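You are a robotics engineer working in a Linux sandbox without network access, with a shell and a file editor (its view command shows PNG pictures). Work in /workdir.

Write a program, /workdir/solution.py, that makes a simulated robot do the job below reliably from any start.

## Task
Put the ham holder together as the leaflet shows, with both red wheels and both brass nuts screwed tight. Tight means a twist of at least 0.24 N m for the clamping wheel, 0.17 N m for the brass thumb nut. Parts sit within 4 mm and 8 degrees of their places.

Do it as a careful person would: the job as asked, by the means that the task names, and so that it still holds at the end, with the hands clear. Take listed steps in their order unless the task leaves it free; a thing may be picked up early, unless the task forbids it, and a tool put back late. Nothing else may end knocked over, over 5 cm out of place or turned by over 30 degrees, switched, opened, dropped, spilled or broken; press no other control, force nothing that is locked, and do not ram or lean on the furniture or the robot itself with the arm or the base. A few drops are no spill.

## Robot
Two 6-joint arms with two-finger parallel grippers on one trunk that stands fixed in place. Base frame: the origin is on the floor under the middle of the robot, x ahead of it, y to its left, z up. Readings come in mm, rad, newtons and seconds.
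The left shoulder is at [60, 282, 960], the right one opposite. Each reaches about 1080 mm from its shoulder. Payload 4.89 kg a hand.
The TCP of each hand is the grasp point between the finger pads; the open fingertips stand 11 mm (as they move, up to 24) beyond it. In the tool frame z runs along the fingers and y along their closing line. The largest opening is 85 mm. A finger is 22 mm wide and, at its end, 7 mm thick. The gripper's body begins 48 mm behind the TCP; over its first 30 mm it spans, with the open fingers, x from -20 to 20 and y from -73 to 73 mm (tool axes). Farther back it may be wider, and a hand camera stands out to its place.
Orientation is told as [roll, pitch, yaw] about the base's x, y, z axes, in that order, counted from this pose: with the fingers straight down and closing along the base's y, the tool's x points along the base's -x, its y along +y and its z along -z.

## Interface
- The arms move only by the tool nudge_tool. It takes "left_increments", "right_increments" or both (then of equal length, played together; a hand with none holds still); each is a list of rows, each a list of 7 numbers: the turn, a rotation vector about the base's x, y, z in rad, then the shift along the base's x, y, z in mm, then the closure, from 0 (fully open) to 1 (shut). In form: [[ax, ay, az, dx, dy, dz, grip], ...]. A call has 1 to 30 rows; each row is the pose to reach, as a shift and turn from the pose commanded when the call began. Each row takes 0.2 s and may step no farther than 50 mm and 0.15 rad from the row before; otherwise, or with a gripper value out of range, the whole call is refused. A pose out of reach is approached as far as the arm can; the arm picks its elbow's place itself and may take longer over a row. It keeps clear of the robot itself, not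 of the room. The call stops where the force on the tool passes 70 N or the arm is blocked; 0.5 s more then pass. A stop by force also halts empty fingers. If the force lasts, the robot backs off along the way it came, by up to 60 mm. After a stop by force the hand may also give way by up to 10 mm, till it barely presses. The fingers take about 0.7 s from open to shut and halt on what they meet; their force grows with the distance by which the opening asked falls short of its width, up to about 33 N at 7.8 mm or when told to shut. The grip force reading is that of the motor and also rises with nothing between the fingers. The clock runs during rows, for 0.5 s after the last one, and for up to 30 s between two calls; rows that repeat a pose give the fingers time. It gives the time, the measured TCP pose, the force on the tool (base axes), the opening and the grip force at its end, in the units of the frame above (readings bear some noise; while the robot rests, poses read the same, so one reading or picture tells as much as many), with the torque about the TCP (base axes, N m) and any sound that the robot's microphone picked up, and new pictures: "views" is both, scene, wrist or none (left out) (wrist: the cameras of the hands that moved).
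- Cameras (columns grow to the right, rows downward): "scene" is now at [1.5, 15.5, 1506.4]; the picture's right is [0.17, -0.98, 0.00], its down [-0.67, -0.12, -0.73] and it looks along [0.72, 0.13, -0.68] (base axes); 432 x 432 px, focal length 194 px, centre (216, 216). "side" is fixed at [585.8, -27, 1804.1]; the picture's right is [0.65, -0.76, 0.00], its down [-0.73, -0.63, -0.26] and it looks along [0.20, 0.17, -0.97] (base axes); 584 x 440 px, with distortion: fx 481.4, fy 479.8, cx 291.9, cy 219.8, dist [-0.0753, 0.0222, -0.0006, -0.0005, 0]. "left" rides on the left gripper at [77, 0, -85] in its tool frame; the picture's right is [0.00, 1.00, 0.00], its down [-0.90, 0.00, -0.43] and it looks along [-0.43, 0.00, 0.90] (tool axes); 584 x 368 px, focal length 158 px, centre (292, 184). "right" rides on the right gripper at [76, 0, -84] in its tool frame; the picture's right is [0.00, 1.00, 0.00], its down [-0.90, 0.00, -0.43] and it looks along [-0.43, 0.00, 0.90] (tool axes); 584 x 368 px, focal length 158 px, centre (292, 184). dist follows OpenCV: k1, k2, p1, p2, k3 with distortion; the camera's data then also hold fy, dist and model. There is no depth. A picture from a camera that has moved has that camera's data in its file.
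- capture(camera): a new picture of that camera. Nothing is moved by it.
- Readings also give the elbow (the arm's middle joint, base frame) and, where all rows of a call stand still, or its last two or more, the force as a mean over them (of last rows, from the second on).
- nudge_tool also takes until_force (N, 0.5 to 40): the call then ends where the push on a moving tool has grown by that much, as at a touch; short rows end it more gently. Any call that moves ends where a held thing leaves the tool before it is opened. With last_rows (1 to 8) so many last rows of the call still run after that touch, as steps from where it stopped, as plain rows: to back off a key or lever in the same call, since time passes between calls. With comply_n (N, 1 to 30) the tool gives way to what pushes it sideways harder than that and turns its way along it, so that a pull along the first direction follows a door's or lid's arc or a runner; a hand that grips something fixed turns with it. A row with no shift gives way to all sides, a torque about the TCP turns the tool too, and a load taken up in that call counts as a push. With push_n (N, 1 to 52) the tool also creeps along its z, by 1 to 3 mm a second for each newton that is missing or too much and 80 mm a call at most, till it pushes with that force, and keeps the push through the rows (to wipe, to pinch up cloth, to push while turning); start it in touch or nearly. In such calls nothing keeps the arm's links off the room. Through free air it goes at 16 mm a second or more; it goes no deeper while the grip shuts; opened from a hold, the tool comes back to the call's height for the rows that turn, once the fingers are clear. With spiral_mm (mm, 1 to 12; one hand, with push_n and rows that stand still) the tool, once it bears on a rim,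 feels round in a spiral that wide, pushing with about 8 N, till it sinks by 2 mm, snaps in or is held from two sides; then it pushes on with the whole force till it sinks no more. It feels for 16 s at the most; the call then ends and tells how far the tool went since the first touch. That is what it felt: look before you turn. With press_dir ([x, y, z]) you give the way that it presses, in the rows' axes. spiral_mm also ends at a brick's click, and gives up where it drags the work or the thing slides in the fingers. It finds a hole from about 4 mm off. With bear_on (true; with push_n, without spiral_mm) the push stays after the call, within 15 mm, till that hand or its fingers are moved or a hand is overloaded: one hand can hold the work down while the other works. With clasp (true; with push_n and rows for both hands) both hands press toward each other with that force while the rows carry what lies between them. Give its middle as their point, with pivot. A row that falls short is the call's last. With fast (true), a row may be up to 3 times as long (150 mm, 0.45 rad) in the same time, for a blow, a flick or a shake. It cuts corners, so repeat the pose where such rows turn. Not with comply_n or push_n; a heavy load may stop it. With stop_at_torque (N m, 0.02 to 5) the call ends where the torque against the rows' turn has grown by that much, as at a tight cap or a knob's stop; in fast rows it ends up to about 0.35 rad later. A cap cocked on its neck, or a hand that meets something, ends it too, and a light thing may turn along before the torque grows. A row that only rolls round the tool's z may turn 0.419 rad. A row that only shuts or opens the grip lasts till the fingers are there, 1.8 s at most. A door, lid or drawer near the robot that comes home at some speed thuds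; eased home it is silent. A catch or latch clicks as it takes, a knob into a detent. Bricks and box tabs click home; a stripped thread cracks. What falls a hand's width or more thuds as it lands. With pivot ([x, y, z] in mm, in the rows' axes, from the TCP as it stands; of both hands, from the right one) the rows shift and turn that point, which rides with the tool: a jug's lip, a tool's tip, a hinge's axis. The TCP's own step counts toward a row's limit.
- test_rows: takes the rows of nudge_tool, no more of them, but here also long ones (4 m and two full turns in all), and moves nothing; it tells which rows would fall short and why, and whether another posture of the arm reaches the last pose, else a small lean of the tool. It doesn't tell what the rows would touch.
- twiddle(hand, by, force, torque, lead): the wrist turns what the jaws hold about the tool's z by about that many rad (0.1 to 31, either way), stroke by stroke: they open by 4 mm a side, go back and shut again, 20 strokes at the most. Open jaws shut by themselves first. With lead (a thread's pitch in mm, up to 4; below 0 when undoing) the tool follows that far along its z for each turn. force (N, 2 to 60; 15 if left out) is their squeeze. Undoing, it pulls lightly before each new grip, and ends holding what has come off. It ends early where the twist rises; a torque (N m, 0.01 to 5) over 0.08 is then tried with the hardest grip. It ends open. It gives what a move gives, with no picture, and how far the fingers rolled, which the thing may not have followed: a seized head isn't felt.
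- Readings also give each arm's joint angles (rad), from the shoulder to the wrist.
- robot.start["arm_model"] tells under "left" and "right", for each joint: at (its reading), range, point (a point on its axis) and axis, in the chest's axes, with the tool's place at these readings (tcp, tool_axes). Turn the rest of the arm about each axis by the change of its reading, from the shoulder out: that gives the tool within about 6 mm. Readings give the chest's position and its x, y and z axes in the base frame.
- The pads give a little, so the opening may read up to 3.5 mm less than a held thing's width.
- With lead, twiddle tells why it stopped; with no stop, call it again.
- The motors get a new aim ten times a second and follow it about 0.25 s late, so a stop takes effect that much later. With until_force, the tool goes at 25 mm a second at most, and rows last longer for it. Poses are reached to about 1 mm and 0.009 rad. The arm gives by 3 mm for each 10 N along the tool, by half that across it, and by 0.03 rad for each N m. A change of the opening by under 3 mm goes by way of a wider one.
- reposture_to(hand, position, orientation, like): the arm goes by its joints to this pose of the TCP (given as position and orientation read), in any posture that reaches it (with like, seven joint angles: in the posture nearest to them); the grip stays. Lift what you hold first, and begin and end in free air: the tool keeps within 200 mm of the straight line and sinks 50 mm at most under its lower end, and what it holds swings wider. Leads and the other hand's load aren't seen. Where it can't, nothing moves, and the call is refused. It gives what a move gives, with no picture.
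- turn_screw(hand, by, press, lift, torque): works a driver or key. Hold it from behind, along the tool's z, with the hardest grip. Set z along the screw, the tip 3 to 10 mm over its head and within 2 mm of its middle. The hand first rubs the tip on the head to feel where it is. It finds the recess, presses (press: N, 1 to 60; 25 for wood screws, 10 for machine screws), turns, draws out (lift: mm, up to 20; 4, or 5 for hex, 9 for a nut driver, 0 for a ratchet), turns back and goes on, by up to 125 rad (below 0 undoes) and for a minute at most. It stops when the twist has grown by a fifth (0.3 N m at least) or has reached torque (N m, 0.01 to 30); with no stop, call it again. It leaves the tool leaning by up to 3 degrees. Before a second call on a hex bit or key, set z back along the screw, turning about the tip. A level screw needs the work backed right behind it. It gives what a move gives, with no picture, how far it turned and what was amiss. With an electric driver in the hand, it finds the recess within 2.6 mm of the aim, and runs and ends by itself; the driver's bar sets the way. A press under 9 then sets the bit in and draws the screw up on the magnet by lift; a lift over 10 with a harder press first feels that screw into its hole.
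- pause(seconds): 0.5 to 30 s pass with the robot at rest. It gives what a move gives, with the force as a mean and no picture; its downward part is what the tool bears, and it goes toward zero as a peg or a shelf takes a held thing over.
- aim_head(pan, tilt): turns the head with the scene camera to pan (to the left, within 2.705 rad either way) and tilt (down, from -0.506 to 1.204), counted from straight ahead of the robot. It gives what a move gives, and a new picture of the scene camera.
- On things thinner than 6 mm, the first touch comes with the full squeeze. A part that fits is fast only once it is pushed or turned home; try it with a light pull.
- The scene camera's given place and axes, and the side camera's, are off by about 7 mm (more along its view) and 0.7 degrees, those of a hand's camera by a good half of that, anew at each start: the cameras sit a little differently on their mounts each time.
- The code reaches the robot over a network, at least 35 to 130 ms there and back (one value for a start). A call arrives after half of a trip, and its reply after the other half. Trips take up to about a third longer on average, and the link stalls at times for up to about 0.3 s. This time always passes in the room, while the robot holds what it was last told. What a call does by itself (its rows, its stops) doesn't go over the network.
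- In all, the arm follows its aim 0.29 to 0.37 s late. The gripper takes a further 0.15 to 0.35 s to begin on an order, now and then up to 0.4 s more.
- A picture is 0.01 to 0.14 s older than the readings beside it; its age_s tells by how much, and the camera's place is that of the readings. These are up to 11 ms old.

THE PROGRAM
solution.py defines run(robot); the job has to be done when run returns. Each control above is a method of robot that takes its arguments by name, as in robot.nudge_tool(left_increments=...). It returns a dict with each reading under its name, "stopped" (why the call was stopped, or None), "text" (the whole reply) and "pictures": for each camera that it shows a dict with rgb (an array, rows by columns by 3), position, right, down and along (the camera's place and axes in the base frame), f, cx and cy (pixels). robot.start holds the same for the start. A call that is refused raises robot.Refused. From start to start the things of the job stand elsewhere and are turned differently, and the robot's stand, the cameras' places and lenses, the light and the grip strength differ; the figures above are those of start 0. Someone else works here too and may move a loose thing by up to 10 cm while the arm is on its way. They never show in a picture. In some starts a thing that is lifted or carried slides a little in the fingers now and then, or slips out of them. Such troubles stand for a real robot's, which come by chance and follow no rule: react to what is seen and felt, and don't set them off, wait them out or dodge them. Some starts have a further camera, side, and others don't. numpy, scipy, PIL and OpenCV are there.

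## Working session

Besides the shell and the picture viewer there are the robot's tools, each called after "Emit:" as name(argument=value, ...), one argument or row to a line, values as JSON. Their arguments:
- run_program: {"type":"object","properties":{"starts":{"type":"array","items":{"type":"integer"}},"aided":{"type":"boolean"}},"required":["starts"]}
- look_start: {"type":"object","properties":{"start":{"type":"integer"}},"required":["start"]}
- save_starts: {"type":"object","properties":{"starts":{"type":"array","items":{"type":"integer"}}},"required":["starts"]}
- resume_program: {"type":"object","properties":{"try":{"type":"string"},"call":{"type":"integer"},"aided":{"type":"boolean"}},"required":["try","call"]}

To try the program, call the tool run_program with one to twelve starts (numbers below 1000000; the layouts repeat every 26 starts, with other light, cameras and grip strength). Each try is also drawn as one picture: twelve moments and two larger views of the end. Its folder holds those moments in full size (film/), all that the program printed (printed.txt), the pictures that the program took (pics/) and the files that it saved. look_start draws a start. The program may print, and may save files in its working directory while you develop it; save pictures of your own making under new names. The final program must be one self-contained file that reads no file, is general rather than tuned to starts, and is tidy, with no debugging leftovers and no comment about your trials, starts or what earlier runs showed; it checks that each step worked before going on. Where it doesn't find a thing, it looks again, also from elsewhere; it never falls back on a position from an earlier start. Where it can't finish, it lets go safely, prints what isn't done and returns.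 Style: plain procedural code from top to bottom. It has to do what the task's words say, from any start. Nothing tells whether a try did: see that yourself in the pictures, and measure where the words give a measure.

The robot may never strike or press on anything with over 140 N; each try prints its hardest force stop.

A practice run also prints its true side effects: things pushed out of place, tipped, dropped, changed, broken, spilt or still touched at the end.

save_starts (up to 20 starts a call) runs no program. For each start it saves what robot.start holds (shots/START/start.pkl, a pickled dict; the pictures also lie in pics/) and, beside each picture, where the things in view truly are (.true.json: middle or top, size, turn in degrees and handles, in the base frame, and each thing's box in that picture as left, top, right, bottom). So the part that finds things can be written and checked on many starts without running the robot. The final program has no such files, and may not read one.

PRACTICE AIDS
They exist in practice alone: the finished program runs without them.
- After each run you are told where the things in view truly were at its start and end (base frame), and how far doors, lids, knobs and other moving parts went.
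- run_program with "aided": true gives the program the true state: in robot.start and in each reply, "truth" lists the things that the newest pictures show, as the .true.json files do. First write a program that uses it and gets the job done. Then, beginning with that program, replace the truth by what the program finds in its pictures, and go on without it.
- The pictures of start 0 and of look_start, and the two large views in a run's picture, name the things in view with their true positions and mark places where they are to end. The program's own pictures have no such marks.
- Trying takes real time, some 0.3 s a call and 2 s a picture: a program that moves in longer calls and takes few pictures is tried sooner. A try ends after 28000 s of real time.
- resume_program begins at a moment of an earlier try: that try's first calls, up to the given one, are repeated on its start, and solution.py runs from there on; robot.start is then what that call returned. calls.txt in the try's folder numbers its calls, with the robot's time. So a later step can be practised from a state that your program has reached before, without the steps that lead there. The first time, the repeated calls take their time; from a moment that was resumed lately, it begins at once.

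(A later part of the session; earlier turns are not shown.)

Emit:
run_program(
  starts=[66,67,68,69,70,71,72,73,74,75,76,77],
)

```text
start 66: the program ran to its end; ended at 1089 s after 604 calls; force stops 0; side effects: none; picture: runs/068_start66/film.png
truly, at the start (base frame, mm): ham holder board middle [934.0, 231.0, 824.0], turned -83.0 degrees; fat dish middle [950.0, 574.0, 748.0], turned -102.0 degrees; ham cradle middle [745.0, 518.0, 763.0], turned -60.0 degrees; wooden post middle [933.0, -62.0, 795.0], turned -102.0 degrees; dowel middle [664.0, 323.0, 760.0], turned -110.0 degrees; cross arm middle [794.0, -144.0, 772.0], turned -103.0 degrees; hoof saddle middle [768.0, -41.0, 753.0], turned -91.0 degrees; clamp bar middle [713.0, 103.0, 750.0], turned 21.0 degrees; clamping wheel middle [786.0, 309.0, 750.0], turned -69.0 degrees; brass thumb nut middle [652.0, 248.0, 748.0], turned -65.0 degrees; clamping wheel middle [758.0, 383.0, 750.0], turned -104.0 degrees; brass thumb nut middle [796.0, 191.0, 748.0], turned -108.0 degrees; dowel holder middle [664.0, 323.0, 750.0], turned -110.0 degrees
truly, at the end (base frame, mm): ham holder board middle [835.0, 589.0, 824.0], turned -72.0 degrees; fat dish middle [798.0, 699.0, 772.0], turned -81.0 degrees; ham cradle middle [799.0, 699.0, 790.0], turned -67.0 degrees; wooden post middle [880.0, 456.0, 819.0], turned -72.0 degrees; dowel middle [872.0, 480.0, 874.0], turned -102.0 degrees; cross arm middle [876.0, 466.0, 906.0], turned -72.0 degrees; hoof saddle middle [864.0, 504.0, 907.0], turned -71.0 degrees; clamp bar middle [865.0, 504.0, 930.0], turned 109.0 degrees; clamping wheel middle [799.0, 699.0, 781.0], turned -157.0 degrees; brass thumb nut middle [921.0,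 522.0, 933.0], turned -105.0 degrees; clamping wheel middle [887.0, 433.0, 904.0], turned -120.0 degrees; brass thumb nut middle [807.0, 485.0, 933.0], turned -149.0 degrees; dowel holder middle [664.0, 323.0, 750.0], turned -110.0 degrees
wheel 1: tightened with 0.53 N m
arm: it has slipped out of the fingers
wheel 2: tightened with 0.37 N m
nut 1: tightened with 0.27 N m
nut 2: tightened with 0.26 N m
nut 1: tightened with 0.30 N m
The ham holder is put together.

start 67: the program ran to its end; ended at 1222 s after 753 calls; force stops 0; side effects: none; picture: runs/068_start67/film.png
truly, at the start (base frame, mm): ham holder board middle [891.0, 195.0, 824.0], turned -92.0 degrees; fat dish middle [943.0, 550.0, 748.0], turned -120.0 degrees; ham cradle middle [729.0, 502.0, 763.0], turned -84.0 degrees; wooden post middle [926.0, -71.0, 795.0], turned -96.0 degrees; dowel middle [690.0, 275.0, 760.0], turned -70.0 degrees; cross arm middle [766.0, -164.0, 772.0], turned -125.0 degrees; hoof saddle middle [708.0, -23.0, 753.0], turned -100.0 degrees; clamp bar middle [671.0, 117.0, 750.0], turned 11.0 degrees; clamping wheel middle [654.0, 405.0, 750.0], turned -69.0 degrees; brass thumb nut middle [753.0, 146.0, 748.0], turned -97.0 degrees; clamping wheel middle [739.0, 395.0, 750.0], turned -112.0 degrees; brass thumb nut middle [760.0, 257.0, 748.0], turned -53.0 degrees; dowel holder middle [690.0, 275.0, 750.0], turned -70.0 degrees
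truly, at the end (base frame, mm): ham holder board middle [853.0, 441.0, 824.0], turned -85.0 degrees; fat dish middle [843.0, 555.0, 772.0], turned -115.0 degrees; ham cradle middle [843.0, 556.0, 790.0], turned -80.0 degrees; wooden post middle [866.0, 301.0, 819.0], turned -85.0 degrees; dowel middle [863.0, 326.0, 874.0], turned -79.0 degrees; cross arm middle [864.0, 312.0, 906.0], turned -85.0 degrees; hoof saddle middle [861.0, 352.0, 907.0], turned -85.0 degrees; clamp bar middle [860.0, 352.0, 930.0], turned 95.0 degrees; clamping wheel middle [843.0, 556.0, 781.0], turned -80.0 degrees; brass thumb nut middle [920.0, 357.0, 933.0], turned -135.0 degrees; clamping wheel middle [867.0, 277.0, 904.0], turned -135.0 degrees; brass thumb nut middle [801.0, 346.0, 933.0], turned -86.0 degrees; dowel holder middle [690.0, 275.0, 750.0], turned -69.0 degrees
wheel 1: it is not where it was
wheel 1: tightened with 0.43 N m
wheel 2: tightened with 0.36 N m
nut 1: tightened with 0.21 N m
nut 2: tightened with 0.22 N m
nut 1: tightened with 0.23 N m
The ham holder is put together.

start 68: the program ran to its end; ended at 1061 s after 619 calls; force stops 0; side effects: none; picture: runs/068_start68/film.png
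truly, at the start (base frame, mm): ham holder board middle [907.0, 204.0, 824.0], turned -89.0 degrees; fat dish middle [1008.0, 546.0, 748.0], turned -119.0 degrees; ham cradle middle [736.0, 516.0, 763.0], turned -97.0 degrees; wooden post middle [917.0, -125.0, 795.0], turned -84.0 degrees; dowel middle [699.0, 325.0, 760.0], turned -85.0 degrees; cross arm middle [748.0, -167.0, 772.0], turned -74.0 degrees; hoof saddle middle [712.0, -32.0, 753.0], turned -90.0 degrees; clamp bar middle [713.0, 74.0, 750.0], turned 0.0 degrees; clamping wheel middle [700.0, 442.0, 750.0], turned -85.0 degrees; brass thumb nut middle [682.0, 196.0, 748.0], turned -95.0 degrees; clamping wheel middle [765.0, 439.0, 750.0], turned -87.0 degrees; brass thumb nut middle [767.0, 324.0, 748.0], turned -61.0 degrees; dowel holder middle [699.0, 325.0, 750.0], turned -85.0 degrees
truly, at the end (base frame, mm): ham holder board middle [854.0, 578.0, 824.0], turned -82.0 degrees; fat dish middle [839.0, 691.0, 772.0], turned -109.0 degrees; ham cradle middle [839.0, 692.0, 790.0], turned -78.0 degrees; wooden post middle [873.0, 439.0, 819.0], turned -82.0 degrees; dowel middle [869.0, 464.0, 874.0], turned -82.0 degrees; cross arm middle [870.0, 450.0, 906.0], turned -82.0 degrees; hoof saddle middle [865.0, 489.0, 907.0], turned -82.0 degrees; clamp bar middle [865.0, 489.0, 930.0], turned 98.0 degrees; clamping wheel middle [839.0, 692.0, 781.0], turned -86.0 degrees; brass thumb nut middle [805.0, 481.0, 933.0], turned -123.0 degrees; clamping wheel middle [876.0, 414.0, 904.0], turned -99.0 degrees; brass thumb nut middle [924.0, 497.0, 933.0], turned -69.0 degrees; dowel holder middle [699.0, 325.0, 750.0], turned -85.0 degrees
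wheel 1: tightened with 0.44 N m
wheel 2: tightened with 0.37 N m
nut 1: tightened with 0.27 N m
nut 2: tightened with 0.28 N m
nut 1: tightened with 0.27 N m
The ham holder is put together.

start 69: the program ran to its end; ended at 673 s after 392 calls; force stops 0; side effects: none; picture: runs/068_start69/film.png
truly, at the start (base frame, mm): ham holder board middle [930.0, 221.0, 824.0], turned -83.0 degrees; fat dish middle [944.0, 530.0, 748.0], turned -110.0 degrees; ham cradle middle [730.0, 506.0, 763.0], turned -77.0 degrees; wooden post middle [973.0, -118.0, 795.0], turned -121.0 degrees; dowel middle [713.0, 306.0, 760.0], turned -90.0 degrees; cross arm middle [749.0, -159.0, 772.0], turned -97.0 degrees; hoof saddle middle [707.0, -45.0, 753.0], turned -85.0 degrees; clamp bar middle [702.0, 117.0, 750.0], turned 7.0 degrees; clamping wheel middle [652.0, 389.0, 750.0], turned -87.0 degrees; brass thumb nut middle [672.0, 252.0, 748.0], turned -98.0 degrees; clamping wheel middle [710.0, 416.0, 750.0], turned -71.0 degrees; brass thumb nut middle [778.0, 309.0, 748.0], turned -53.0 degrees; dowel holder middle [713.0, 306.0, 750.0], turned -90.0 degrees
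truly, at the end (base frame, mm): ham holder board middle [844.0, 566.0, 824.0], turned -77.0 degrees; fat dish middle [818.0, 679.0, 772.0], turned -98.0 degrees; ham cradle middle [818.0, 678.0, 790.0], turned -72.0 degrees; wooden post middle [932.0, -16.0, 760.0], turned -121.0 degrees; dowel middle [713.0, 306.0, 760.0], turned -90.0 degrees; cross arm middle [749.0, -159.0, 772.0], turned -97.0 degrees; hoof saddle middle [707.0, -45.0, 753.0], turned -85.0 degrees; clamp bar middle [702.0, 117.0, 750.0], turned 7.0 degrees; clamping wheel middle [818.0, 678.0, 781.0], turned -156.0 degrees; brass thumb nut middle [672.0, 252.0, 748.0], turned -98.0 degrees; clamping wheel middle [710.0, 416.0, 750.0], turned -71.0 degrees; brass thumb nut middle [778.0, 309.0, 748.0], turned -53.0 degrees; dowel holder middle [713.0, 306.0, 750.0], turned -90.0 degrees
cradle: it has slipped out of the fingers
wheel 1: tightened with 0.47 N m
post: it has slipped out of the fingers
post: there is no room to stand it up
post: there is no room to stand it up
post: there is no room to stand it up
post: there is no room to stand it up
post: there is no room to stand it up
post: there is no room to stand it up
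post: there is no room to stand it up
Giving up: the post could not be fitted.
Not done: post, dowel, arm, wheel 2, saddle, bar, nut 1, nut 2.

start 70: the program ran to its end; ended at 988 s after 551 calls; force stops 0; side effects: none; picture: runs/068_start70/film.png
truly, at the start (base frame, mm): ham holder board middle [913.0, 241.0, 824.0], turned -78.0 degrees; fat dish middle [962.0, 578.0, 748.0], turned -121.0 degrees; ham cradle middle [740.0, 527.0, 763.0], turned -95.0 degrees; wooden post middle [934.0, -136.0, 795.0], turned -91.0 degrees; dowel middle [690.0, 314.0, 760.0], turned -62.0 degrees; cross arm middle [758.0, -183.0, 772.0], turned -81.0 degrees; hoof saddle middle [706.0, -18.0, 753.0], turned -86.0 degrees; clamp bar middle [672.0, 126.0, 750.0], turned -21.0 degrees; clamping wheel middle [683.0, 386.0, 750.0], turned -73.0 degrees; brass thumb nut middle [674.0, 250.0, 748.0], turned -92.0 degrees; clamping wheel middle [755.0, 269.0, 750.0], turned -88.0 degrees; brass thumb nut middle [767.0, 168.0, 748.0], turned -64.0 degrees; dowel holder middle [690.0, 314.0, 750.0], turned -62.0 degrees
truly, at the end (base frame, mm): ham holder board middle [837.0, 448.0, 824.0], turned -74.0 degrees; fat dish middle [805.0, 557.0, 772.0], turned -105.0 degrees; ham cradle middle [804.0, 558.0, 790.0], turned -69.0 degrees; wooden post middle [876.0, 314.0, 819.0], turned -73.0 degrees; dowel middle [868.0, 337.0, 874.0], turned -74.0 degrees; cross arm middle [873.0, 323.0, 906.0], turned -74.0 degrees; hoof saddle middle [861.0, 361.0, 907.0], turned -73.0 degrees; clamp bar middle [861.0, 361.0, 930.0], turned -73.0 degrees; clamping wheel middle [804.0, 558.0, 781.0], turned -69.0 degrees; brass thumb nut middle [919.0, 378.0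, 933.0], turned -146.0 degrees; clamping wheel middle [883.0, 289.0, 904.0], turned -111.0 degrees; brass thumb nut middle [804.0, 344.0, 933.0], turned -96.0 degrees; dowel holder middle [689.0, 314.0, 750.0], turned -62.0 degrees
wheel 1: tightened with 0.77 N m
wheel 2: tightened with 0.38 N m
nut 1: tightened with 0.27 N m
nut 2: tightened with 0.25 N m
nut 1: tightened with 0.31 N m
The ham holder is put together.

start 71: the program ran to its end; ended at 1077 s after 591 calls; force stops 0; side effects: none; picture: runs/068_start71/film.png
truly, at the start (base frame, mm): ham holder board middle [892.0, 219.0, 824.0], turned -99.0 degrees; fat dish middle [943.0, 579.0, 748.0], turned -117.0 degrees; ham cradle middle [735.0, 517.0, 763.0], turned -92.0 degrees; wooden post middle [1006.0, -107.0, 795.0], turned -97.0 degrees; dowel middle [679.0, 308.0, 760.0], turned -77.0 degrees; cross arm middle [799.0, -189.0, 772.0], turned -98.0 degrees; hoof saddle middle [810.0, -53.0, 753.0], turned -81.0 degrees; clamp bar middle [708.0, 78.0, 750.0], turned -20.0 degrees; clamping wheel middle [692.0, 393.0, 750.0], turned -52.0 degrees; brass thumb nut middle [676.0, 249.0, 748.0], turned -97.0 degrees; clamping wheel middle [750.0, 390.0, 750.0], turned -90.0 degrees; brass thumb nut middle [734.0, 212.0, 748.0], turned -78.0 degrees; dowel holder middle [679.0, 308.0, 750.0], turned -77.0 degrees
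truly, at the end (base frame, mm): ham holder board middle [854.0, 417.0, 824.0], turned -89.0 degrees; fat dish middle [850.0, 532.0, 772.0], turned -115.0 degrees; ham cradle middle [851.0, 532.0, 790.0], turned -84.0 degrees; wooden post middle [858.0, 276.0, 819.0], turned -89.0 degrees; dowel middle [857.0, 302.0, 874.0], turned -91.0 degrees; cross arm middle [857.0, 288.0, 906.0], turned -89.0 degrees; hoof saddle middle [856.0, 328.0, 907.0], turned -89.0 degrees; clamp bar middle [856.0, 326.0, 930.0], turned -89.0 degrees; clamping wheel middle [858.0, 252.0, 904.0], turned -56.0 degrees; brass thumb nut middle [796.0, 326.0, 933.0], turned -78.0 degrees; clamping wheel middle [851.0, 532.0, 781.0], turned -173.0 degrees; brass thumb nut middle [916.0, 329.0, 933.0], turned -96.0 degrees; dowel holder middle [679.0, 308.0, 750.0], turned -77.0 degrees
wheel 1: tightened with 0.53 N m
wheel 2: tightened with 0.38 N m
nut 1: tightened with 0.27 N m
nut 2: tightened with 0.27 N m
nut 1: tightened with 0.26 N m
The ham holder is put together.

start 72: the program ran to its end; ended at 1135 s after 691 calls; force stops 0; side effects: none; picture: runs/068_start72/film.png
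truly, at the start (base frame, mm): ham holder board middle [912.0, 253.0, 824.0], turned -94.0 degrees; fat dish middle [922.0, 580.0, 748.0], turned -72.0 degrees; ham cradle middle [738.0, 508.0, 763.0], turned -87.0 degrees; wooden post middle [938.0, -147.0, 795.0], turned -125.0 degrees; dowel middle [688.0, 291.0, 760.0], turned -65.0 degrees; cross arm middle [726.0, -170.0, 772.0], turned -91.0 degrees; hoof saddle middle [742.0, -8.0, 753.0], turned -92.0 degrees; clamp bar middle [687.0, 126.0, 750.0], turned 1.0 degrees; clamping wheel middle [686.0, 377.0, 750.0], turned -112.0 degrees; brass thumb nut middle [751.0, 128.0, 748.0], turned -126.0 degrees; clamping wheel middle [759.0, 331.0, 750.0], turned -67.0 degrees; brass thumb nut middle [773.0, 212.0, 748.0], turned -82.0 degrees; dowel holder middle [688.0, 291.0, 750.0], turned -65.0 degrees
truly, at the end (base frame, mm): ham holder board middle [842.0, 588.0, 824.0], turned -82.0 degrees; fat dish middle [826.0, 703.0, 772.0], turned -64.0 degrees; ham cradle middle [826.0, 702.0, 790.0], turned -87.0 degrees; wooden post middle [861.0, 449.0, 819.0], turned -83.0 degrees; dowel middle [857.0, 474.0, 874.0], turned -52.0 degrees; cross arm middle [859.0, 460.0, 906.0], turned -82.0 degrees; hoof saddle middle [854.0, 499.0, 907.0], turned -82.0 degrees; clamp bar middle [853.0, 499.0, 930.0], turned 98.0 degrees; clamping wheel middle [864.0, 425.0, 904.0], turned -130.0 degrees; brass thumb nut middle [913.0, 507.0, 933.0], turned -152.0 degrees; clamping wheel middle [826.0, 702.0, 781.0], turned 163.0 degrees; brass thumb nut middle [794.0, 491.0, 933.0], turned -114.0 degrees; dowel holder middle [688.0, 291.0, 750.0], turned -65.0 degrees
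cradle: it has slipped out of the fingers
wheel 1: tightened with 0.44 N m
wheel 2: tightened with 0.37 N m
nut 1: tightened with 0.27 N m
nut 2: tightened with 0.27 N m
nut 1: tightened with 0.29 N m
The ham holder is put together.

start 73: the program ran to its end; ended at 1035 s after 586 calls; force stops 0; side effects: none; picture: runs/068_start73/film.png
truly, at the start (base frame, mm): ham holder board middle [912.0, 240.0, 824.0], turned -95.0 degrees; fat dish middle [970.0, 536.0, 748.0], turned -97.0 degrees; ham cradle middle [751.0, 519.0, 763.0], turned -93.0 degrees; wooden post middle [871.0, -33.0, 795.0], turned -116.0 degrees; dowel middle [742.0, 291.0, 760.0], turned -55.0 degrees; cross arm middle [883.0, -180.0, 772.0], turned -67.0 degrees; hoof saddle middle [725.0, -11.0, 753.0], turned -87.0 degrees; clamp bar middle [733.0, 103.0, 750.0], turned -20.0 degrees; clamping wheel middle [689.0, 388.0, 750.0], turned -62.0 degrees; brass thumb nut middle [650.0, 213.0, 748.0], turned -82.0 degrees; clamping wheel middle [755.0, 365.0, 750.0], turned -104.0 degrees; brass thumb nut middle [788.0, 230.0, 748.0], turned -113.0 degrees; dowel holder middle [742.0, 291.0, 750.0], turned -55.0 degrees
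truly, at the end (base frame, mm): ham holder board middle [853.0, 486.0, 824.0], turned -81.0 degrees; fat dish middle [836.0, 599.0, 772.0], turned -85.0 degrees; ham cradle middle [836.0, 600.0, 790.0], turned -77.0 degrees; wooden post middle [874.0, 348.0, 819.0], turned -81.0 degrees; dowel middle [871.0, 372.0, 874.0], turned -56.0 degrees; cross arm middle [873.0, 357.0, 906.0], turned -82.0 degrees; hoof saddle middle [868.0, 396.0, 907.0], turned -82.0 degrees; clamp bar middle [868.0, 397.0, 930.0], turned -82.0 degrees; clamping wheel middle [878.0, 323.0, 904.0], turned -80.0 degrees; brass thumb nut middle [808.0, 388.0, 933.0], turned -90.0 degrees; clamping wheel middle [836.0, 600.0, 781.0], turned -166.0 degrees; brass thumb nut middle [927.0, 405.0, 933.0], turned -123.0 degrees
wheel 1: tightened with 0.46 N m
wheel 2: tightened with 0.38 N m
nut 1: tightened with 0.25 N m
nut 2: tightened with 0.27 N m
nut 1: tightened with 0.28 N m
The ham holder is put together.

start 74: the program ran to its end; ended at 1063 s after 570 calls; force stops 0; side effects: none; picture: runs/068_start74/film.png
truly, at the start (base frame, mm): ham holder board middle [916.0, 226.0, 824.0], turned -84.0 degrees; fat dish middle [948.0, 548.0, 748.0], turned -76.0 degrees; ham cradle middle [712.0, 465.0, 763.0], turned -93.0 degrees; wooden post middle [1013.0, -135.0, 795.0], turned -122.0 degrees; dowel middle [687.0, 286.0, 760.0], turned -76.0 degrees; cross arm middle [802.0, -170.0, 772.0], turned -72.0 degrees; hoof saddle middle [807.0, -36.0, 753.0], turned -90.0 degrees; clamp bar middle [740.0, 88.0, 750.0], turned -10.0 degrees; clamping wheel middle [667.0, 354.0, 750.0], turned -67.0 degrees; brass thumb nut middle [672.0, 176.0, 748.0], turned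 -94.0 degrees; clamping wheel middle [776.0, 375.0, 750.0], turned -115.0 degrees; brass thumb nut middle [783.0, 311.0, 748.0], turned -82.0 degrees; dowel holder middle [687.0, 286.0, 750.0], turned -76.0 degrees
truly, at the end (base frame, mm): ham holder board middle [840.0, 592.0, 824.0], turned -78.0 degrees; fat dish middle [815.0, 704.0, 772.0], turned -63.0 degrees; ham cradle middle [816.0, 704.0, 790.0], turned -73.0 degrees; wooden post middle [870.0, 455.0, 819.0], turned -78.0 degrees; dowel middle [865.0, 479.0, 874.0], turned -78.0 degrees; cross arm middle [867.0, 464.0, 906.0], turned -78.0 degrees; hoof saddle middle [859.0, 503.0, 907.0], turned -78.0 degrees; clamp bar middle [858.0, 503.0, 930.0], turned -78.0 degrees; clamping wheel middle [816.0, 704.0, 781.0], turned -74.0 degrees; brass thumb nut middle [918.0, 515.0, 933.0], turned -112.0 degrees; clamping wheel middle [875.0, 430.0, 904.0], turned -131.0 degrees; brass thumb nut middle [801.0, 491.0, 933.0], turned -106.0 degrees; dowel holder middle [687.0, 286.0, 750.0], turned -76.0 degrees
wheel 1: it is not where it was
wheel 1: tightened with 0.45 N m
wheel 2: tightened with 0.38 N m
nut 1: tightened with 0.26 N m
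nut 2: tightened with 0.25 N m
nut 1: tightened with 0.34 N m
The ham holder is put together.

start 75: the program ran to its end; ended at 1024 s after 593 calls; force stops 0; side effects: none; picture: runs/068_start75/film.png
truly, at the start (base frame, mm): ham holder board middle [892.0, 242.0, 824.0], turned -96.0 degrees; fat dish middle [908.0, 589.0, 748.0], turned -92.0 degrees; ham cradle middle [722.0, 497.0, 763.0], turned -85.0 degrees; wooden post middle [1042.0, -124.0, 795.0], turned -75.0 degrees; dowel middle [754.0, 265.0, 760.0], turned -91.0 degrees; cross arm middle [868.0, -210.0, 772.0], turned -89.0 degrees; hoof saddle middle [785.0, -51.0, 753.0], turned -98.0 degrees; clamp bar middle [710.0, 114.0, 750.0], turned 8.0 degrees; clamping wheel middle [656.0, 313.0, 750.0], turned -62.0 degrees; brass thumb nut middle [762.0, 137.0, 748.0], turned -82.0 degrees; clamping wheel middle [750.0, 394.0, 750.0], turned -75.0 degrees; brass thumb nut middle [694.0, 225.0, 748.0], turned -76.0 degrees; dowel holder middle [754.0, 265.0, 750.0], turned -91.0 degrees
truly, at the end (base frame, mm): ham holder board middle [857.0, 444.0, 824.0], turned -86.0 degrees; fat dish middle [849.0, 558.0, 772.0], turned -86.0 degrees; ham cradle middle [849.0, 558.0, 790.0], turned -81.0 degrees; wooden post middle [868.0, 304.0, 819.0], turned -86.0 degrees; dowel middle [866.0, 329.0, 874.0], turned -85.0 degrees; cross arm middle [867.0, 314.0, 906.0], turned -86.0 degrees; hoof saddle middle [864.0, 353.0, 907.0], turned -86.0 degrees; clamp bar middle [864.0, 353.0, 930.0], turned 94.0 degrees; clamping wheel middle [849.0, 558.0, 781.0], turned -77.0 degrees; brass thumb nut middle [804.0, 349.0, 933.0], turned -92.0 degrees; clamping wheel middle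 [870.0, 279.0, 904.0], turned -110.0 degrees; brass thumb nut middle [924.0, 358.0, 933.0], turned -120.0 degrees
wheel 1: tightened with 0.50 N m
wheel 2: tightened with 0.37 N m
nut 1: tightened with 0.27 N m
nut 2: tightened with 0.26 N m
nut 1: tightened with 0.31 N m
The ham holder is put together.

start 76: the program ran to its end; ended at 946 s after 549 calls; force stops 0; side effects: none; picture: runs/068_start76/film.png
truly, at the start (base frame, mm): ham holder board middle [921.0, 201.0, 824.0], turned -86.0 degrees; fat dish middle [961.0, 572.0, 748.0], turned -92.0 degrees; ham cradle middle [726.0, 519.0, 763.0], turned -117.0 degrees; wooden post middle [956.0, -105.0, 795.0], turned -67.0 degrees; dowel middle [679.0, 280.0, 760.0], turned -58.0 degrees; cross arm middle [735.0, -180.0, 772.0], turned -102.0 degrees; hoof saddle middle [710.0, -32.0, 753.0], turned -70.0 degrees; clamp bar middle [687.0, 131.0, 750.0], turned -21.0 degrees; clamping wheel middle [674.0, 396.0, 750.0], turned -115.0 degrees; brass thumb nut middle [798.0, 222.0, 748.0], turned -83.0 degrees; clamping wheel middle [768.0, 372.0, 750.0], turned -129.0 degrees; brass thumb nut middle [794.0, 306.0, 748.0], turned -120.0 degrees; dowel holder middle [679.0, 280.0, 750.0], turned -58.0 degrees
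truly, at the end (base frame, mm): ham holder board middle [835.0, 572.0, 824.0], turned -72.0 degrees; fat dish middle [798.0, 681.0, 772.0], turned -76.0 degrees; ham cradle middle [799.0, 681.0, 790.0], turned -67.0 degrees; wooden post middle [878.0, 439.0, 819.0], turned -72.0 degrees; dowel middle [870.0, 462.0, 874.0], turned -72.0 degrees; cross arm middle [874.0, 448.0, 906.0], turned -72.0 degrees; hoof saddle middle [863.0, 486.0, 907.0], turned -72.0 degrees; clamp bar middle [862.0, 485.0, 930.0], turned -72.0 degrees; clamping wheel middle [799.0, 681.0, 781.0], turned -151.0 degrees; brass thumb nut middle [805.0, 468.0, 933.0], turned -116.0 degrees; clamping wheel middle [885.0, 415.0, 904.0], turned -163.0 degrees; brass thumb nut middle [919.0, 504.0, 933.0], turned -135.0 degrees; dowel holder middle [679.0, 279.0, 750.0], turned -58.0 degrees
wheel 1: tightened with 0.84 N m
wheel 2: tightened with 0.36 N m
nut 1: tightened with 0.27 N m
nut 2: tightened with 0.25 N m
nut 1: tightened with 0.31 N m
The ham holder is put together.

start 77: the program ran to its end; ended at 1053 s after 575 calls; force stops 0; side effects: none; picture: runs/068_start77/film.png
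truly, at the start (base frame, mm): ham holder board middle [892.0, 252.0, 824.0], turned -94.0 degrees; fat dish middle [941.0, 577.0, 748.0], turned -84.0 degrees; ham cradle middle [703.0, 536.0, 763.0], turned -92.0 degrees; wooden post middle [987.0, -144.0, 795.0], turned -79.0 degrees; dowel middle [673.0, 232.0, 760.0], turned -70.0 degrees; cross arm middle [822.0, -197.0, 772.0], turned -68.0 degrees; hoof saddle middle [775.0, -64.0, 753.0], turned -75.0 degrees; clamp bar middle [720.0, 93.0, 750.0], turned 18.0 degrees; clamping wheel middle [669.0, 435.0, 750.0], turned -66.0 degrees; brass thumb nut middle [650.0, 288.0, 748.0], turned -93.0 degrees; clamping wheel middle [676.0, 350.0, 750.0], turned -102.0 degrees; brass thumb nut middle [737.0, 219.0, 748.0], turned -100.0 degrees; dowel holder middle [673.0, 232.0, 750.0], turned -70.0 degrees
truly, at the end (base frame, mm): ham holder board middle [846.0, 390.0, 824.0], turned -83.0 degrees; fat dish middle [832.0, 505.0, 772.0], turned -76.0 degrees; ham cradle middle [832.0, 504.0, 790.0], turned -79.0 degrees; wooden post middle [862.0, 251.0, 819.0], turned -83.0 degrees; dowel middle [859.0, 275.0, 874.0], turned -83.0 degrees; cross arm middle [861.0, 261.0, 906.0], turned -84.0 degrees; hoof saddle middle [855.0, 300.0, 907.0], turned -83.0 degrees; clamp bar middle [855.0, 301.0, 930.0], turned 97.0 degrees; clamping wheel middle [865.0, 226.0, 904.0], turned -85.0 degrees; brass thumb nut middle [916.0, 307.0, 933.0], turned -84.0 degrees; clamping wheel middle [832.0, 504.0, 781.0], turned -169.0 degrees; brass thumb nut middle [797.0, 294.0, 933.0], turned -135.0 degrees
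wheel 1: tightened with 0.42 N m
wheel 2: tightened with 0.36 N m
nut 1: tightened with 0.24 N m
nut 2: tightened with 0.26 N m
nut 1: tightened with 0.28 N m
The ham holder is put together.
```

```bash
cd /workdir && cmp solution.py clean_v11.py && echo same && wc -l solution.py && python3 -m py_compile solution.py && ls runs | tail -15 && ls runs/068_start72 && cat runs/068_start72/printed.txt | tail -40
```

```text
same
2032 solution.py
067_start63
067_start64
067_start65
068_start66
068_start67
068_start68
068_start69
068_start70
068_start71
068_start72
068_start73
068_start74
068_start75
068_start76
068_start77
calls.txt
film
film.png
pics
printed.txt
solution.py
cradle: it has slipped out of the fingers
wheel 1: tightened with 0.44 N m
wheel 2: tightened with 0.37 N m
nut 1: tightened with 0.27 N m
nut 2: tightened with 0.27 N m
nut 1: tightened with 0.29 N m
The ham holder is put together.
```

```bash
cd /workdir && for s in 66 67 68 69 70 71 72 73 74 75 76 77; do echo "== $s"; tail -n 14 runs/068_start$s/printed.txt; done; grep -n "open(\|pickle\|imwrite\|truth\|\.save(" solution.py | head
```

```text
== 66
wheel 1: tightened with 0.53 N m
arm: it has slipped out of the fingers
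wheel 2: tightened with 0.37 N m
nut 1: tightened with 0.27 N m
nut 2: tightened with 0.26 N m
nut 1: tightened with 0.30 N m
The ham holder is put together.
== 67
wheel 1: it is not where it was
wheel 1: tightened with 0.43 N m
wheel 2: tightened with 0.36 N m
nut 1: tightened with 0.21 N m
nut 2: tightened with 0.22 N m
nut 1: tightened with 0.23 N m
The ham holder is put together.
== 68
wheel 1: tightened with 0.44 N m
wheel 2: tightened with 0.37 N m
nut 1: tightened with 0.27 N m
nut 2: tightened with 0.28 N m
nut 1: tightened with 0.27 N m
The ham holder is put together.
== 69
cradle: it has slipped out of the fingers
wheel 1: tightened with 0.47 N m
post: it has slipped out of the fingers
post: there is no room to stand it up
post: there is no room to stand it up
post: there is no room to stand it up
post: there is no room to stand it up
post: there is no room to stand it up
post: there is no room to stand it up
post: there is no room to stand it up
Giving up: the post could not be fitted.
Not done: post, dowel, arm, wheel 2, saddle, bar, nut 1, nut 2.
== 70
wheel 1: tightened with 0.77 N m
wheel 2: tightened with 0.38 N m
nut 1: tightened with 0.27 N m
nut 2: tightened with 0.25 N m
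nut 1: tightened with 0.31 N m
The ham holder is put together.
== 71
wheel 1: tightened with 0.53 N m
wheel 2: tightened with 0.38 N m
nut 1: tightened with 0.27 N m
nut 2: tightened with 0.27 N m
nut 1: tightened with 0.26 N m
The ham holder is put together.
== 72
cradle: it has slipped out of the fingers
wheel 1: tightened with 0.44 N m
wheel 2: tightened with 0.37 N m
nut 1: tightened with 0.27 N m
nut 2: tightened with 0.27 N m
nut 1: tightened with 0.29 N m
The ham holder is put together.
== 73
wheel 1: tightened with 0.46 N m
wheel 2: tightened with 0.38 N m
nut 1: tightened with 0.25 N m
nut 2: tightened with 0.27 N m
nut 1: tightened with 0.28 N m
The ham holder is put together.
== 74
wheel 1: it is not where it was
wheel 1: tightened with 0.45 N m
wheel 2: tightened with 0.38 N m
nut 1: tightened with 0.26 N m
nut 2: tightened with 0.25 N m
nut 1: tightened with 0.34 N m
The ham holder is put together.
== 75
wheel 1: tightened with 0.50 N m
wheel 2: tightened with 0.37 N m
nut 1: tightened with 0.27 N m
nut 2: tightened with 0.26 N m
nut 1: tightened with 0.31 N m
The ham holder is put together.
== 76
wheel 1: tightened with 0.84 N m
wheel 2: tightened with 0.36 N m
nut 1: tightened with 0.27 N m
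nut 2: tightened with 0.25 N m
nut 1: tightened with 0.31 N m
The ham holder is put together.
== 77
wheel 1: tightened with 0.42 N m
wheel 2: tightened with 0.36 N m
nut 1: tightened with 0.24 N m
nut 2: tightened with 0.26 N m
nut 1: tightened with 0.28 N m
The ham holder is put together.
```

```bash
cd /workdir && ls -d runs/066* runs/065* runs/064* && wc -l runs/068_start72/calls.txt && tail -n 6 runs/068_start72/calls.txt | cut -c1-260 && d=$(ls -d runs/066* | head -1) && cat $d/printed.txt | tail -40 | cut -c1-200 && diff <(cat clean_v11.py) $d/solution.py | tail -120; ls -la --time-style=full-iso runs/066* runs/065* | head -40
```

```text
runs/064_start10
runs/064_start16
runs/064_start18
runs/064_start22
runs/064_start8
runs/064_start9
runs/065_start10
runs/065_start16
runs/065_start18
runs/065_start2
runs/065_start22
runs/065_start4
runs/065_start5
runs/065_start9
runs/066_start26
runs/066_start33
runs/066_start36
runs/066_start39
runs/066_start40
runs/066_start42
runs/066_start43
runs/066_start47
runs/066_start48
runs/066_start49
runs/066_start50
runs/066_start53
691 runs/068_start72/calls.txt
686 1126.5 s nudge_tool
687 1127.7 s nudge_tool
688 1130.0 s nudge_tool
689 1130.3 s capture
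690 1132.6 s nudge_tool
691 1135.1 s nudge_tool
cradle: it is not where it was
  ran 39.36 3.0
  ran 0.12 5.0
  ran 0.08 -3.0
wheel 1: tightened with 0.39 N m
wheel 2: tightened with 0.37 N m
nut 1: tightened with 0.25 N m
nut 2: tightened with 0.27 N m
The ham holder is put together.
UNDO wheel 1 94.0 0.35 0.40 0.38 0.35 0.32 0.32 0.37 0.33 0.38 0.37 0.05 0.04 104.0
UNDO wheel 2 -97.0 0.05 0.23 0.28 0.27 0.38 0.38 0.33 0.27 0.29 0.24 0.26 0.19 -91.0
UNDO nut 1 -115.0 0.14 0.25 0.20 0.14 0.16 0.15 0.17 0.15 0.15 0.14 0.09 0.12 -106.0
UNDO nut 2 -128.0 0.16 0.21 0.23 0.20 0.20 0.20 0.24 0.15 0.18 0.17 0.14 0.17 -119.0
Traceback (most recent call last):
  File "solution.py", line 2133, in run
    raise RuntimeError('experiment only')
RuntimeError: experiment only
<     if move("left", H, step=8, until_force=5):
<         raise Trouble("the fingers met something")
<     screw_down(own, own["job"])
< 
< 
1812a1817
>         trace("  slid", leg, stopped, quality, slide_of(board)[:2] - slide[:2], np.degrees(slide_of(board)[2] - slide[2]), reading("left", "ft_force"), reading("left", "finger_gap"), spare_over_board(slide_of(board)))
1867a1873
>         trace(name, quality, things[name]["T"][:2, 3])
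1877a1884
>     trace("calibrated", state["table"], state["correction"]["left"][:3, 3], np.degrees(turn_of(state["correction"]["left"])))
1911a1919
>         trace(" shift", hand, own["T"][:2, 3], T[:2, 3], np.degrees([tilt_of(chosen["take"]), chosen["twist"]]))
1931a1940
>         T0 = things[job["on"]]["T"]  # dev
1932a1942
>         trace("  play", (things[job["on"]]["T"] - T0)[:2, 3], np.degrees(yaw_of(things[job["on"]]["T"] @ inv(T0))), np.degrees(yaw_of(things[job["on"]]["T"] @ inv(things["board"]["T"]))))
1954a1965
>     trace("  placed", quality, (T - goal)[:3, 3], np.degrees(yaw_of(T @ inv(goal))), colour_share(own, [view]))
1958,1959d1968
<     if job["name"] == "nut 2":
<         tighten_again(things["nut 1"])
1985a1995
>         trace(job["name"])
1997a2008
>             trace(f"TROUBLE {job['name']}: {trouble}")
2025a2037
>         checkpoint('0')  # dev
2027a2040
>             checkpoint(str(1 + [j["name"] for j in STEPS].index(job["name"])))  # dev
2029a2043
>         trace(__import__("traceback").format_exc())
2032a2047,2133
> 
> 
> # ================================================================ DEV ONLY
> import sys, pickle, base64, zlib, time as _time
> np.set_printoptions(suppress=True, precision=2, linewidth=170)
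> KIND={'ham holder board':'board','fat dish':'dish','ham cradle':'cradle','wooden post':'post','dowel':'dowel','cross arm':'arm','hoof saddle':'saddle','clamp bar':'bar','clamping wheel':'wheel','brass thumb nut':'nut','dowel holder':'holder'}
> DEV=dict(n=0,views=[],truth=None,t0=_time.time())
> def true_things(tr):
>     out={}
>     for t in tr:
>         if t['name'] not in KIND: continue
>         k=KIND[t['name']];n=k
>         if k in('wheel','nut'): n=k+('2' if k+'1' in out else '1')
>         T=flat(*t['centre'][:2],t['foot_top_z'][0],np.radians(t['yaw']))
>         if k=='arm':T=T@flat(10.5,0,0)
>         out[n]=thing(k,T)
>     return out
> def trace(*words):
>     print(f"[{DEV['n']} t={state['readings']['time_s']:.0f} r={_time.time()-DEV['t0']:.0f}]",*[round(float(w),2) if isinstance(w,(float,np.floating)) else w for w in words],file=TRACE,flush=True)
> report=trace
> LOG=open('calls.log','w');TRACE=open('trace.txt','w')
> class Spy:
>     def __init__(s,r): s.r=r; s.start=r.start; s.Refused=r.Refused
>     def __getattr__(s,name):
>         def f(**kw):
>             DEV['n']+=1
>             rep=getattr(s.r,name)(**kw)
>             if rep.get('truth'): DEV['truth']=rep['truth']
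>             if name!='capture':
>                 h='right' if 'right_increments' in kw else 'left';rows=kw.get(h+'_increments',[[0]*7])
>                 LOG.write(f"{DEV['n']} {rep['time_s']:.1f} {name[:5]} {h[0]} n={len(rows)} {np.array(rows[-1])} {({k:v for k,v in kw.items() if 'increments' not in k})} -> {np.array(rep[h+'_position'])} {np.degrees(rep[h+'_orientation'])} F{np.array(rep[h+'_ft_force'])} T{np.array(rep[h+'_torque'])} gap {rep[h+'_finger_gap']} {rep[h+'_grip_force']} {(rep.get('stopped') or '')[:70]}\n");LOG.flush()
>             if name=='capture':
>                 c=kw['camera'];p=dict(rep['pictures'][c]);rgb=p.pop('rgb')
>                 DEV['views'].append(dict(n=DEV['n'],cam=c,pic=p,png=cv2.imencode('.png',rgb)[1].tobytes(),gap=state['readings'].get(c+'_finger_gap'),things=pickle.dumps(things),cal=pickle.dumps((state.get('correction'),state.get('table'))),truth=rep.get('truth')))
>             elif (rep.get("stopped") and "as much as was asked" not in rep["stopped"] and "torque grew" not in rep["stopped"]) or name in('twiddle',) or "push_n" in kw:
>                 print('     >>',name,{k:v for k,v in kw.items() if 'increments' not in k},'|',(rep.get('stopped') or '').replace('the commanded pose now lies on the row\'s line, as far along as the tool got','')[:200],file=TRACE)
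>             if rep.get('sound'): print('     >> SOUND',DEV['n'],rep['sound'],file=TRACE)
>             return rep
>         return f
> def checkpoint(tag):
>     sys.stdout.flush()
>     st={k:v for k,v in state.items() if k not in('robot','readings','views')}
>     pickle.dump((st,things,DEV['n']),open(f'cp_{tag}.pkl','wb'));trace('CHECKPOINT',tag,DEV['n'])
> def restore(robot,blob):
>     st,th,n=pickle.loads(zlib.decompress(base64.b64decode(blob)));state.update(st);things.update(th);DEV['n']=n
>     state['robot']=Spy(robot);state['readings']=dict(robot.start)
>     if 'left_position' not in robot.start: state['readings'].update(robot.pause(seconds=0.5));DEV['n']+=1
> def dump():
>     pickle.dump((DEV['views'],state['mount']),open('views.pkl','wb'))
> BLOB=None
> plain_run=run
> _cmd=command
> def command(control,**a):
>     if _time.time()-DEV['t0']>3000: print('time cap');raise SystemExit
>     return _cmd(control,**a)
> _tighten=tighten
> def tighten(own,job):
>     r=_tighten(own,job);own['H_end']=hand_pose('left')
>     if job['name']=='wheel 1': print('  ran',round(r,2),rel(),flush=True)
>     return r
> _bind=bind_on_cradle
> def bind_on_cradle(own,job):
>     try: _bind(own,job)
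>     except Trouble: raise
>     except Exception: print(__import__('traceback').format_exc());raise SystemExit
> def true_yaw(own):
>     tr=state['robot'].r.capture(camera='left')['truth'];DEV['n']+=1
>     c=[t for t in tr if KIND.get(t['name'])==own['kind'] and length(np.array(t['centre'][:2])-own['T'][:2,3])<15]
>     return c[0]['yaw'] if c else np.nan
> def rel(): return (true_yaw(things['wheel 1'])-true_yaw(things['cradle'])+45)%90-45
> def undo_test(name):
>     own=things[name];chosen=own['grasp'];H=own['H_end']@flat(0,0,0,0.05)
>     while abs(yaw_of(H))>1.7: H=H@flat(0,0,0,np.pi)
>     travel('left',H@chosen['back'],chosen['opening']);move('left',H,step=10);home_in('left',H);a=true_yaw(own);set_opening('left',0)
>     out=[-command("nudge_tool",left_increments=[[0,0,0.015,0,0,0,1.0]])['left_torque'][2] for k in range(12)]
>     print('UNDO',name,a,' '.join(f'{x:.2f}' for x in out),true_yaw(own),flush=True)
>     set_opening('left',chosen['opening']);move('left',drawn_in('left',hand_pose('left')@chosen['back']),step=15)
> def run(robot):
>     try:
>         plain_run(Spy(robot))
>         for n in ('wheel 1','wheel 2','nut 1','nut 2'):
>             if things[n]['fitted']: undo_test(n)
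>     except SystemExit: pass
>     except Exception as e:
>         import traceback;traceback.print_exc(file=TRACE);print('FAILED',repr(e))
>     finally: dump();TRACE.flush()
>     raise RuntimeError('experiment only')
runs/065_start10:
total 1632
drwxr-xr-x   4 agent agent    4096 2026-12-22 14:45:46.703538498 +0000 .
drwxr-xr-x 233 agent agent   12288 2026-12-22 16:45:16.987840928 +0000 ..
-rw-r--r--   1 agent agent   53842 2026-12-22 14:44:58.883536481 +0000 calls.log
-rw-r--r--   1 agent agent    8504 1970-01-01 00:00:00.000000000 +0000 calls.txt
-rw-r--r--   1 agent agent  149401 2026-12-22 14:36:25.402410160 +0000 cp_t.pkl
-rw-r--r--   1 agent agent  149401 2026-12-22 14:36:01.615655646 +0000 cp_w.pkl
drwxr-xr-x   2 agent agent    4096 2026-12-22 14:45:46.651538496 +0000 film
-rw-r--r--   1 agent agent 1152400 1970-01-01 00:00:00.000000000 +0000 film.png
drwxr-xr-x   2 agent agent    4096 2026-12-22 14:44:49.637101246 +0000 pics
-rw-r--r--   1 agent agent    2288 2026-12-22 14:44:58.883536481 +0000 printed.txt
-rw-r--r--   1 agent agent  102724 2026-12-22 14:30:55.169511419 +0000 solution.py
-rw-r--r--   1 agent agent    2481 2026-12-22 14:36:25.402410160 +0000 trace.txt

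runs/065_start16:
total 1644
drwxr-xr-x   4 agent agent    4096 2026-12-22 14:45:53.871538800 +0000 .
drwxr-xr-x 233 agent agent   12288 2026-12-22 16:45:16.987840928 +0000 ..
-rw-r--r--   1 agent agent   59327 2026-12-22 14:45:30.507537815 +0000 calls.log
-rw-r--r--   1 agent agent    9308 1970-01-01 00:00:00.000000000 +0000 calls.txt
-rw-r--r--   1 agent agent  147904 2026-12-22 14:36:57.493197573 +0000 cp_t.pkl
-rw-r--r--   1 agent agent  147904 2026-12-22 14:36:35.591137858 +0000 cp_w.pkl
drwxr-xr-x   2 agent agent    4096 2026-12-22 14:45:53.687538792 +0000 film
-rw-r--r--   1 agent agent 1161983 1970-01-01 00:00:00.000000000 +0000 film.png
drwxr-xr-x   2 agent agent    4096 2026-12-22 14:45:28.984471150 +0000 pics
-rw-r--r--   1 agent agent    2261 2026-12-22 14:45:30.511537815 +0000 printed.txt
-rw-r--r--   1 agent agent  102724 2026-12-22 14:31:27.474443145 +0000 solution.py
-rw-r--r--   1 agent agent    2735 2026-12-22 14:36:57.493197573 +0000 trace.txt

runs/065_start18:
total 1640
drwxr-xr-x   4 agent agent    4096 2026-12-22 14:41:38.103528012 +0000 .
drwxr-xr-x 233 agent agent   12288 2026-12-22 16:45:16.987840928 +0000 ..
-rw-r--r--   1 agent agent   35826 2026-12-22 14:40:51.455526045 +0000 calls.log
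-rw-r--r--   1 agent agent    5315 1970-01-01 00:00:00.000000000 +0000 calls.txt
-rw-r--r--   1 agent agent  147577 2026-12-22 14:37:07.935509392 +0000 cp_t.pkl
-rw-r--r--   1 agent agent  147577 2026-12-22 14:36:40.226766083 +0000 cp_w.pkl
drwxr-xr-x   2 agent agent    4096 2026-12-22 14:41:38.075528011 +0000 film
-rw-r--r--   1 agent agent 1186644 1970-01-01 00:00:00.000000000 +0000 film.png
```

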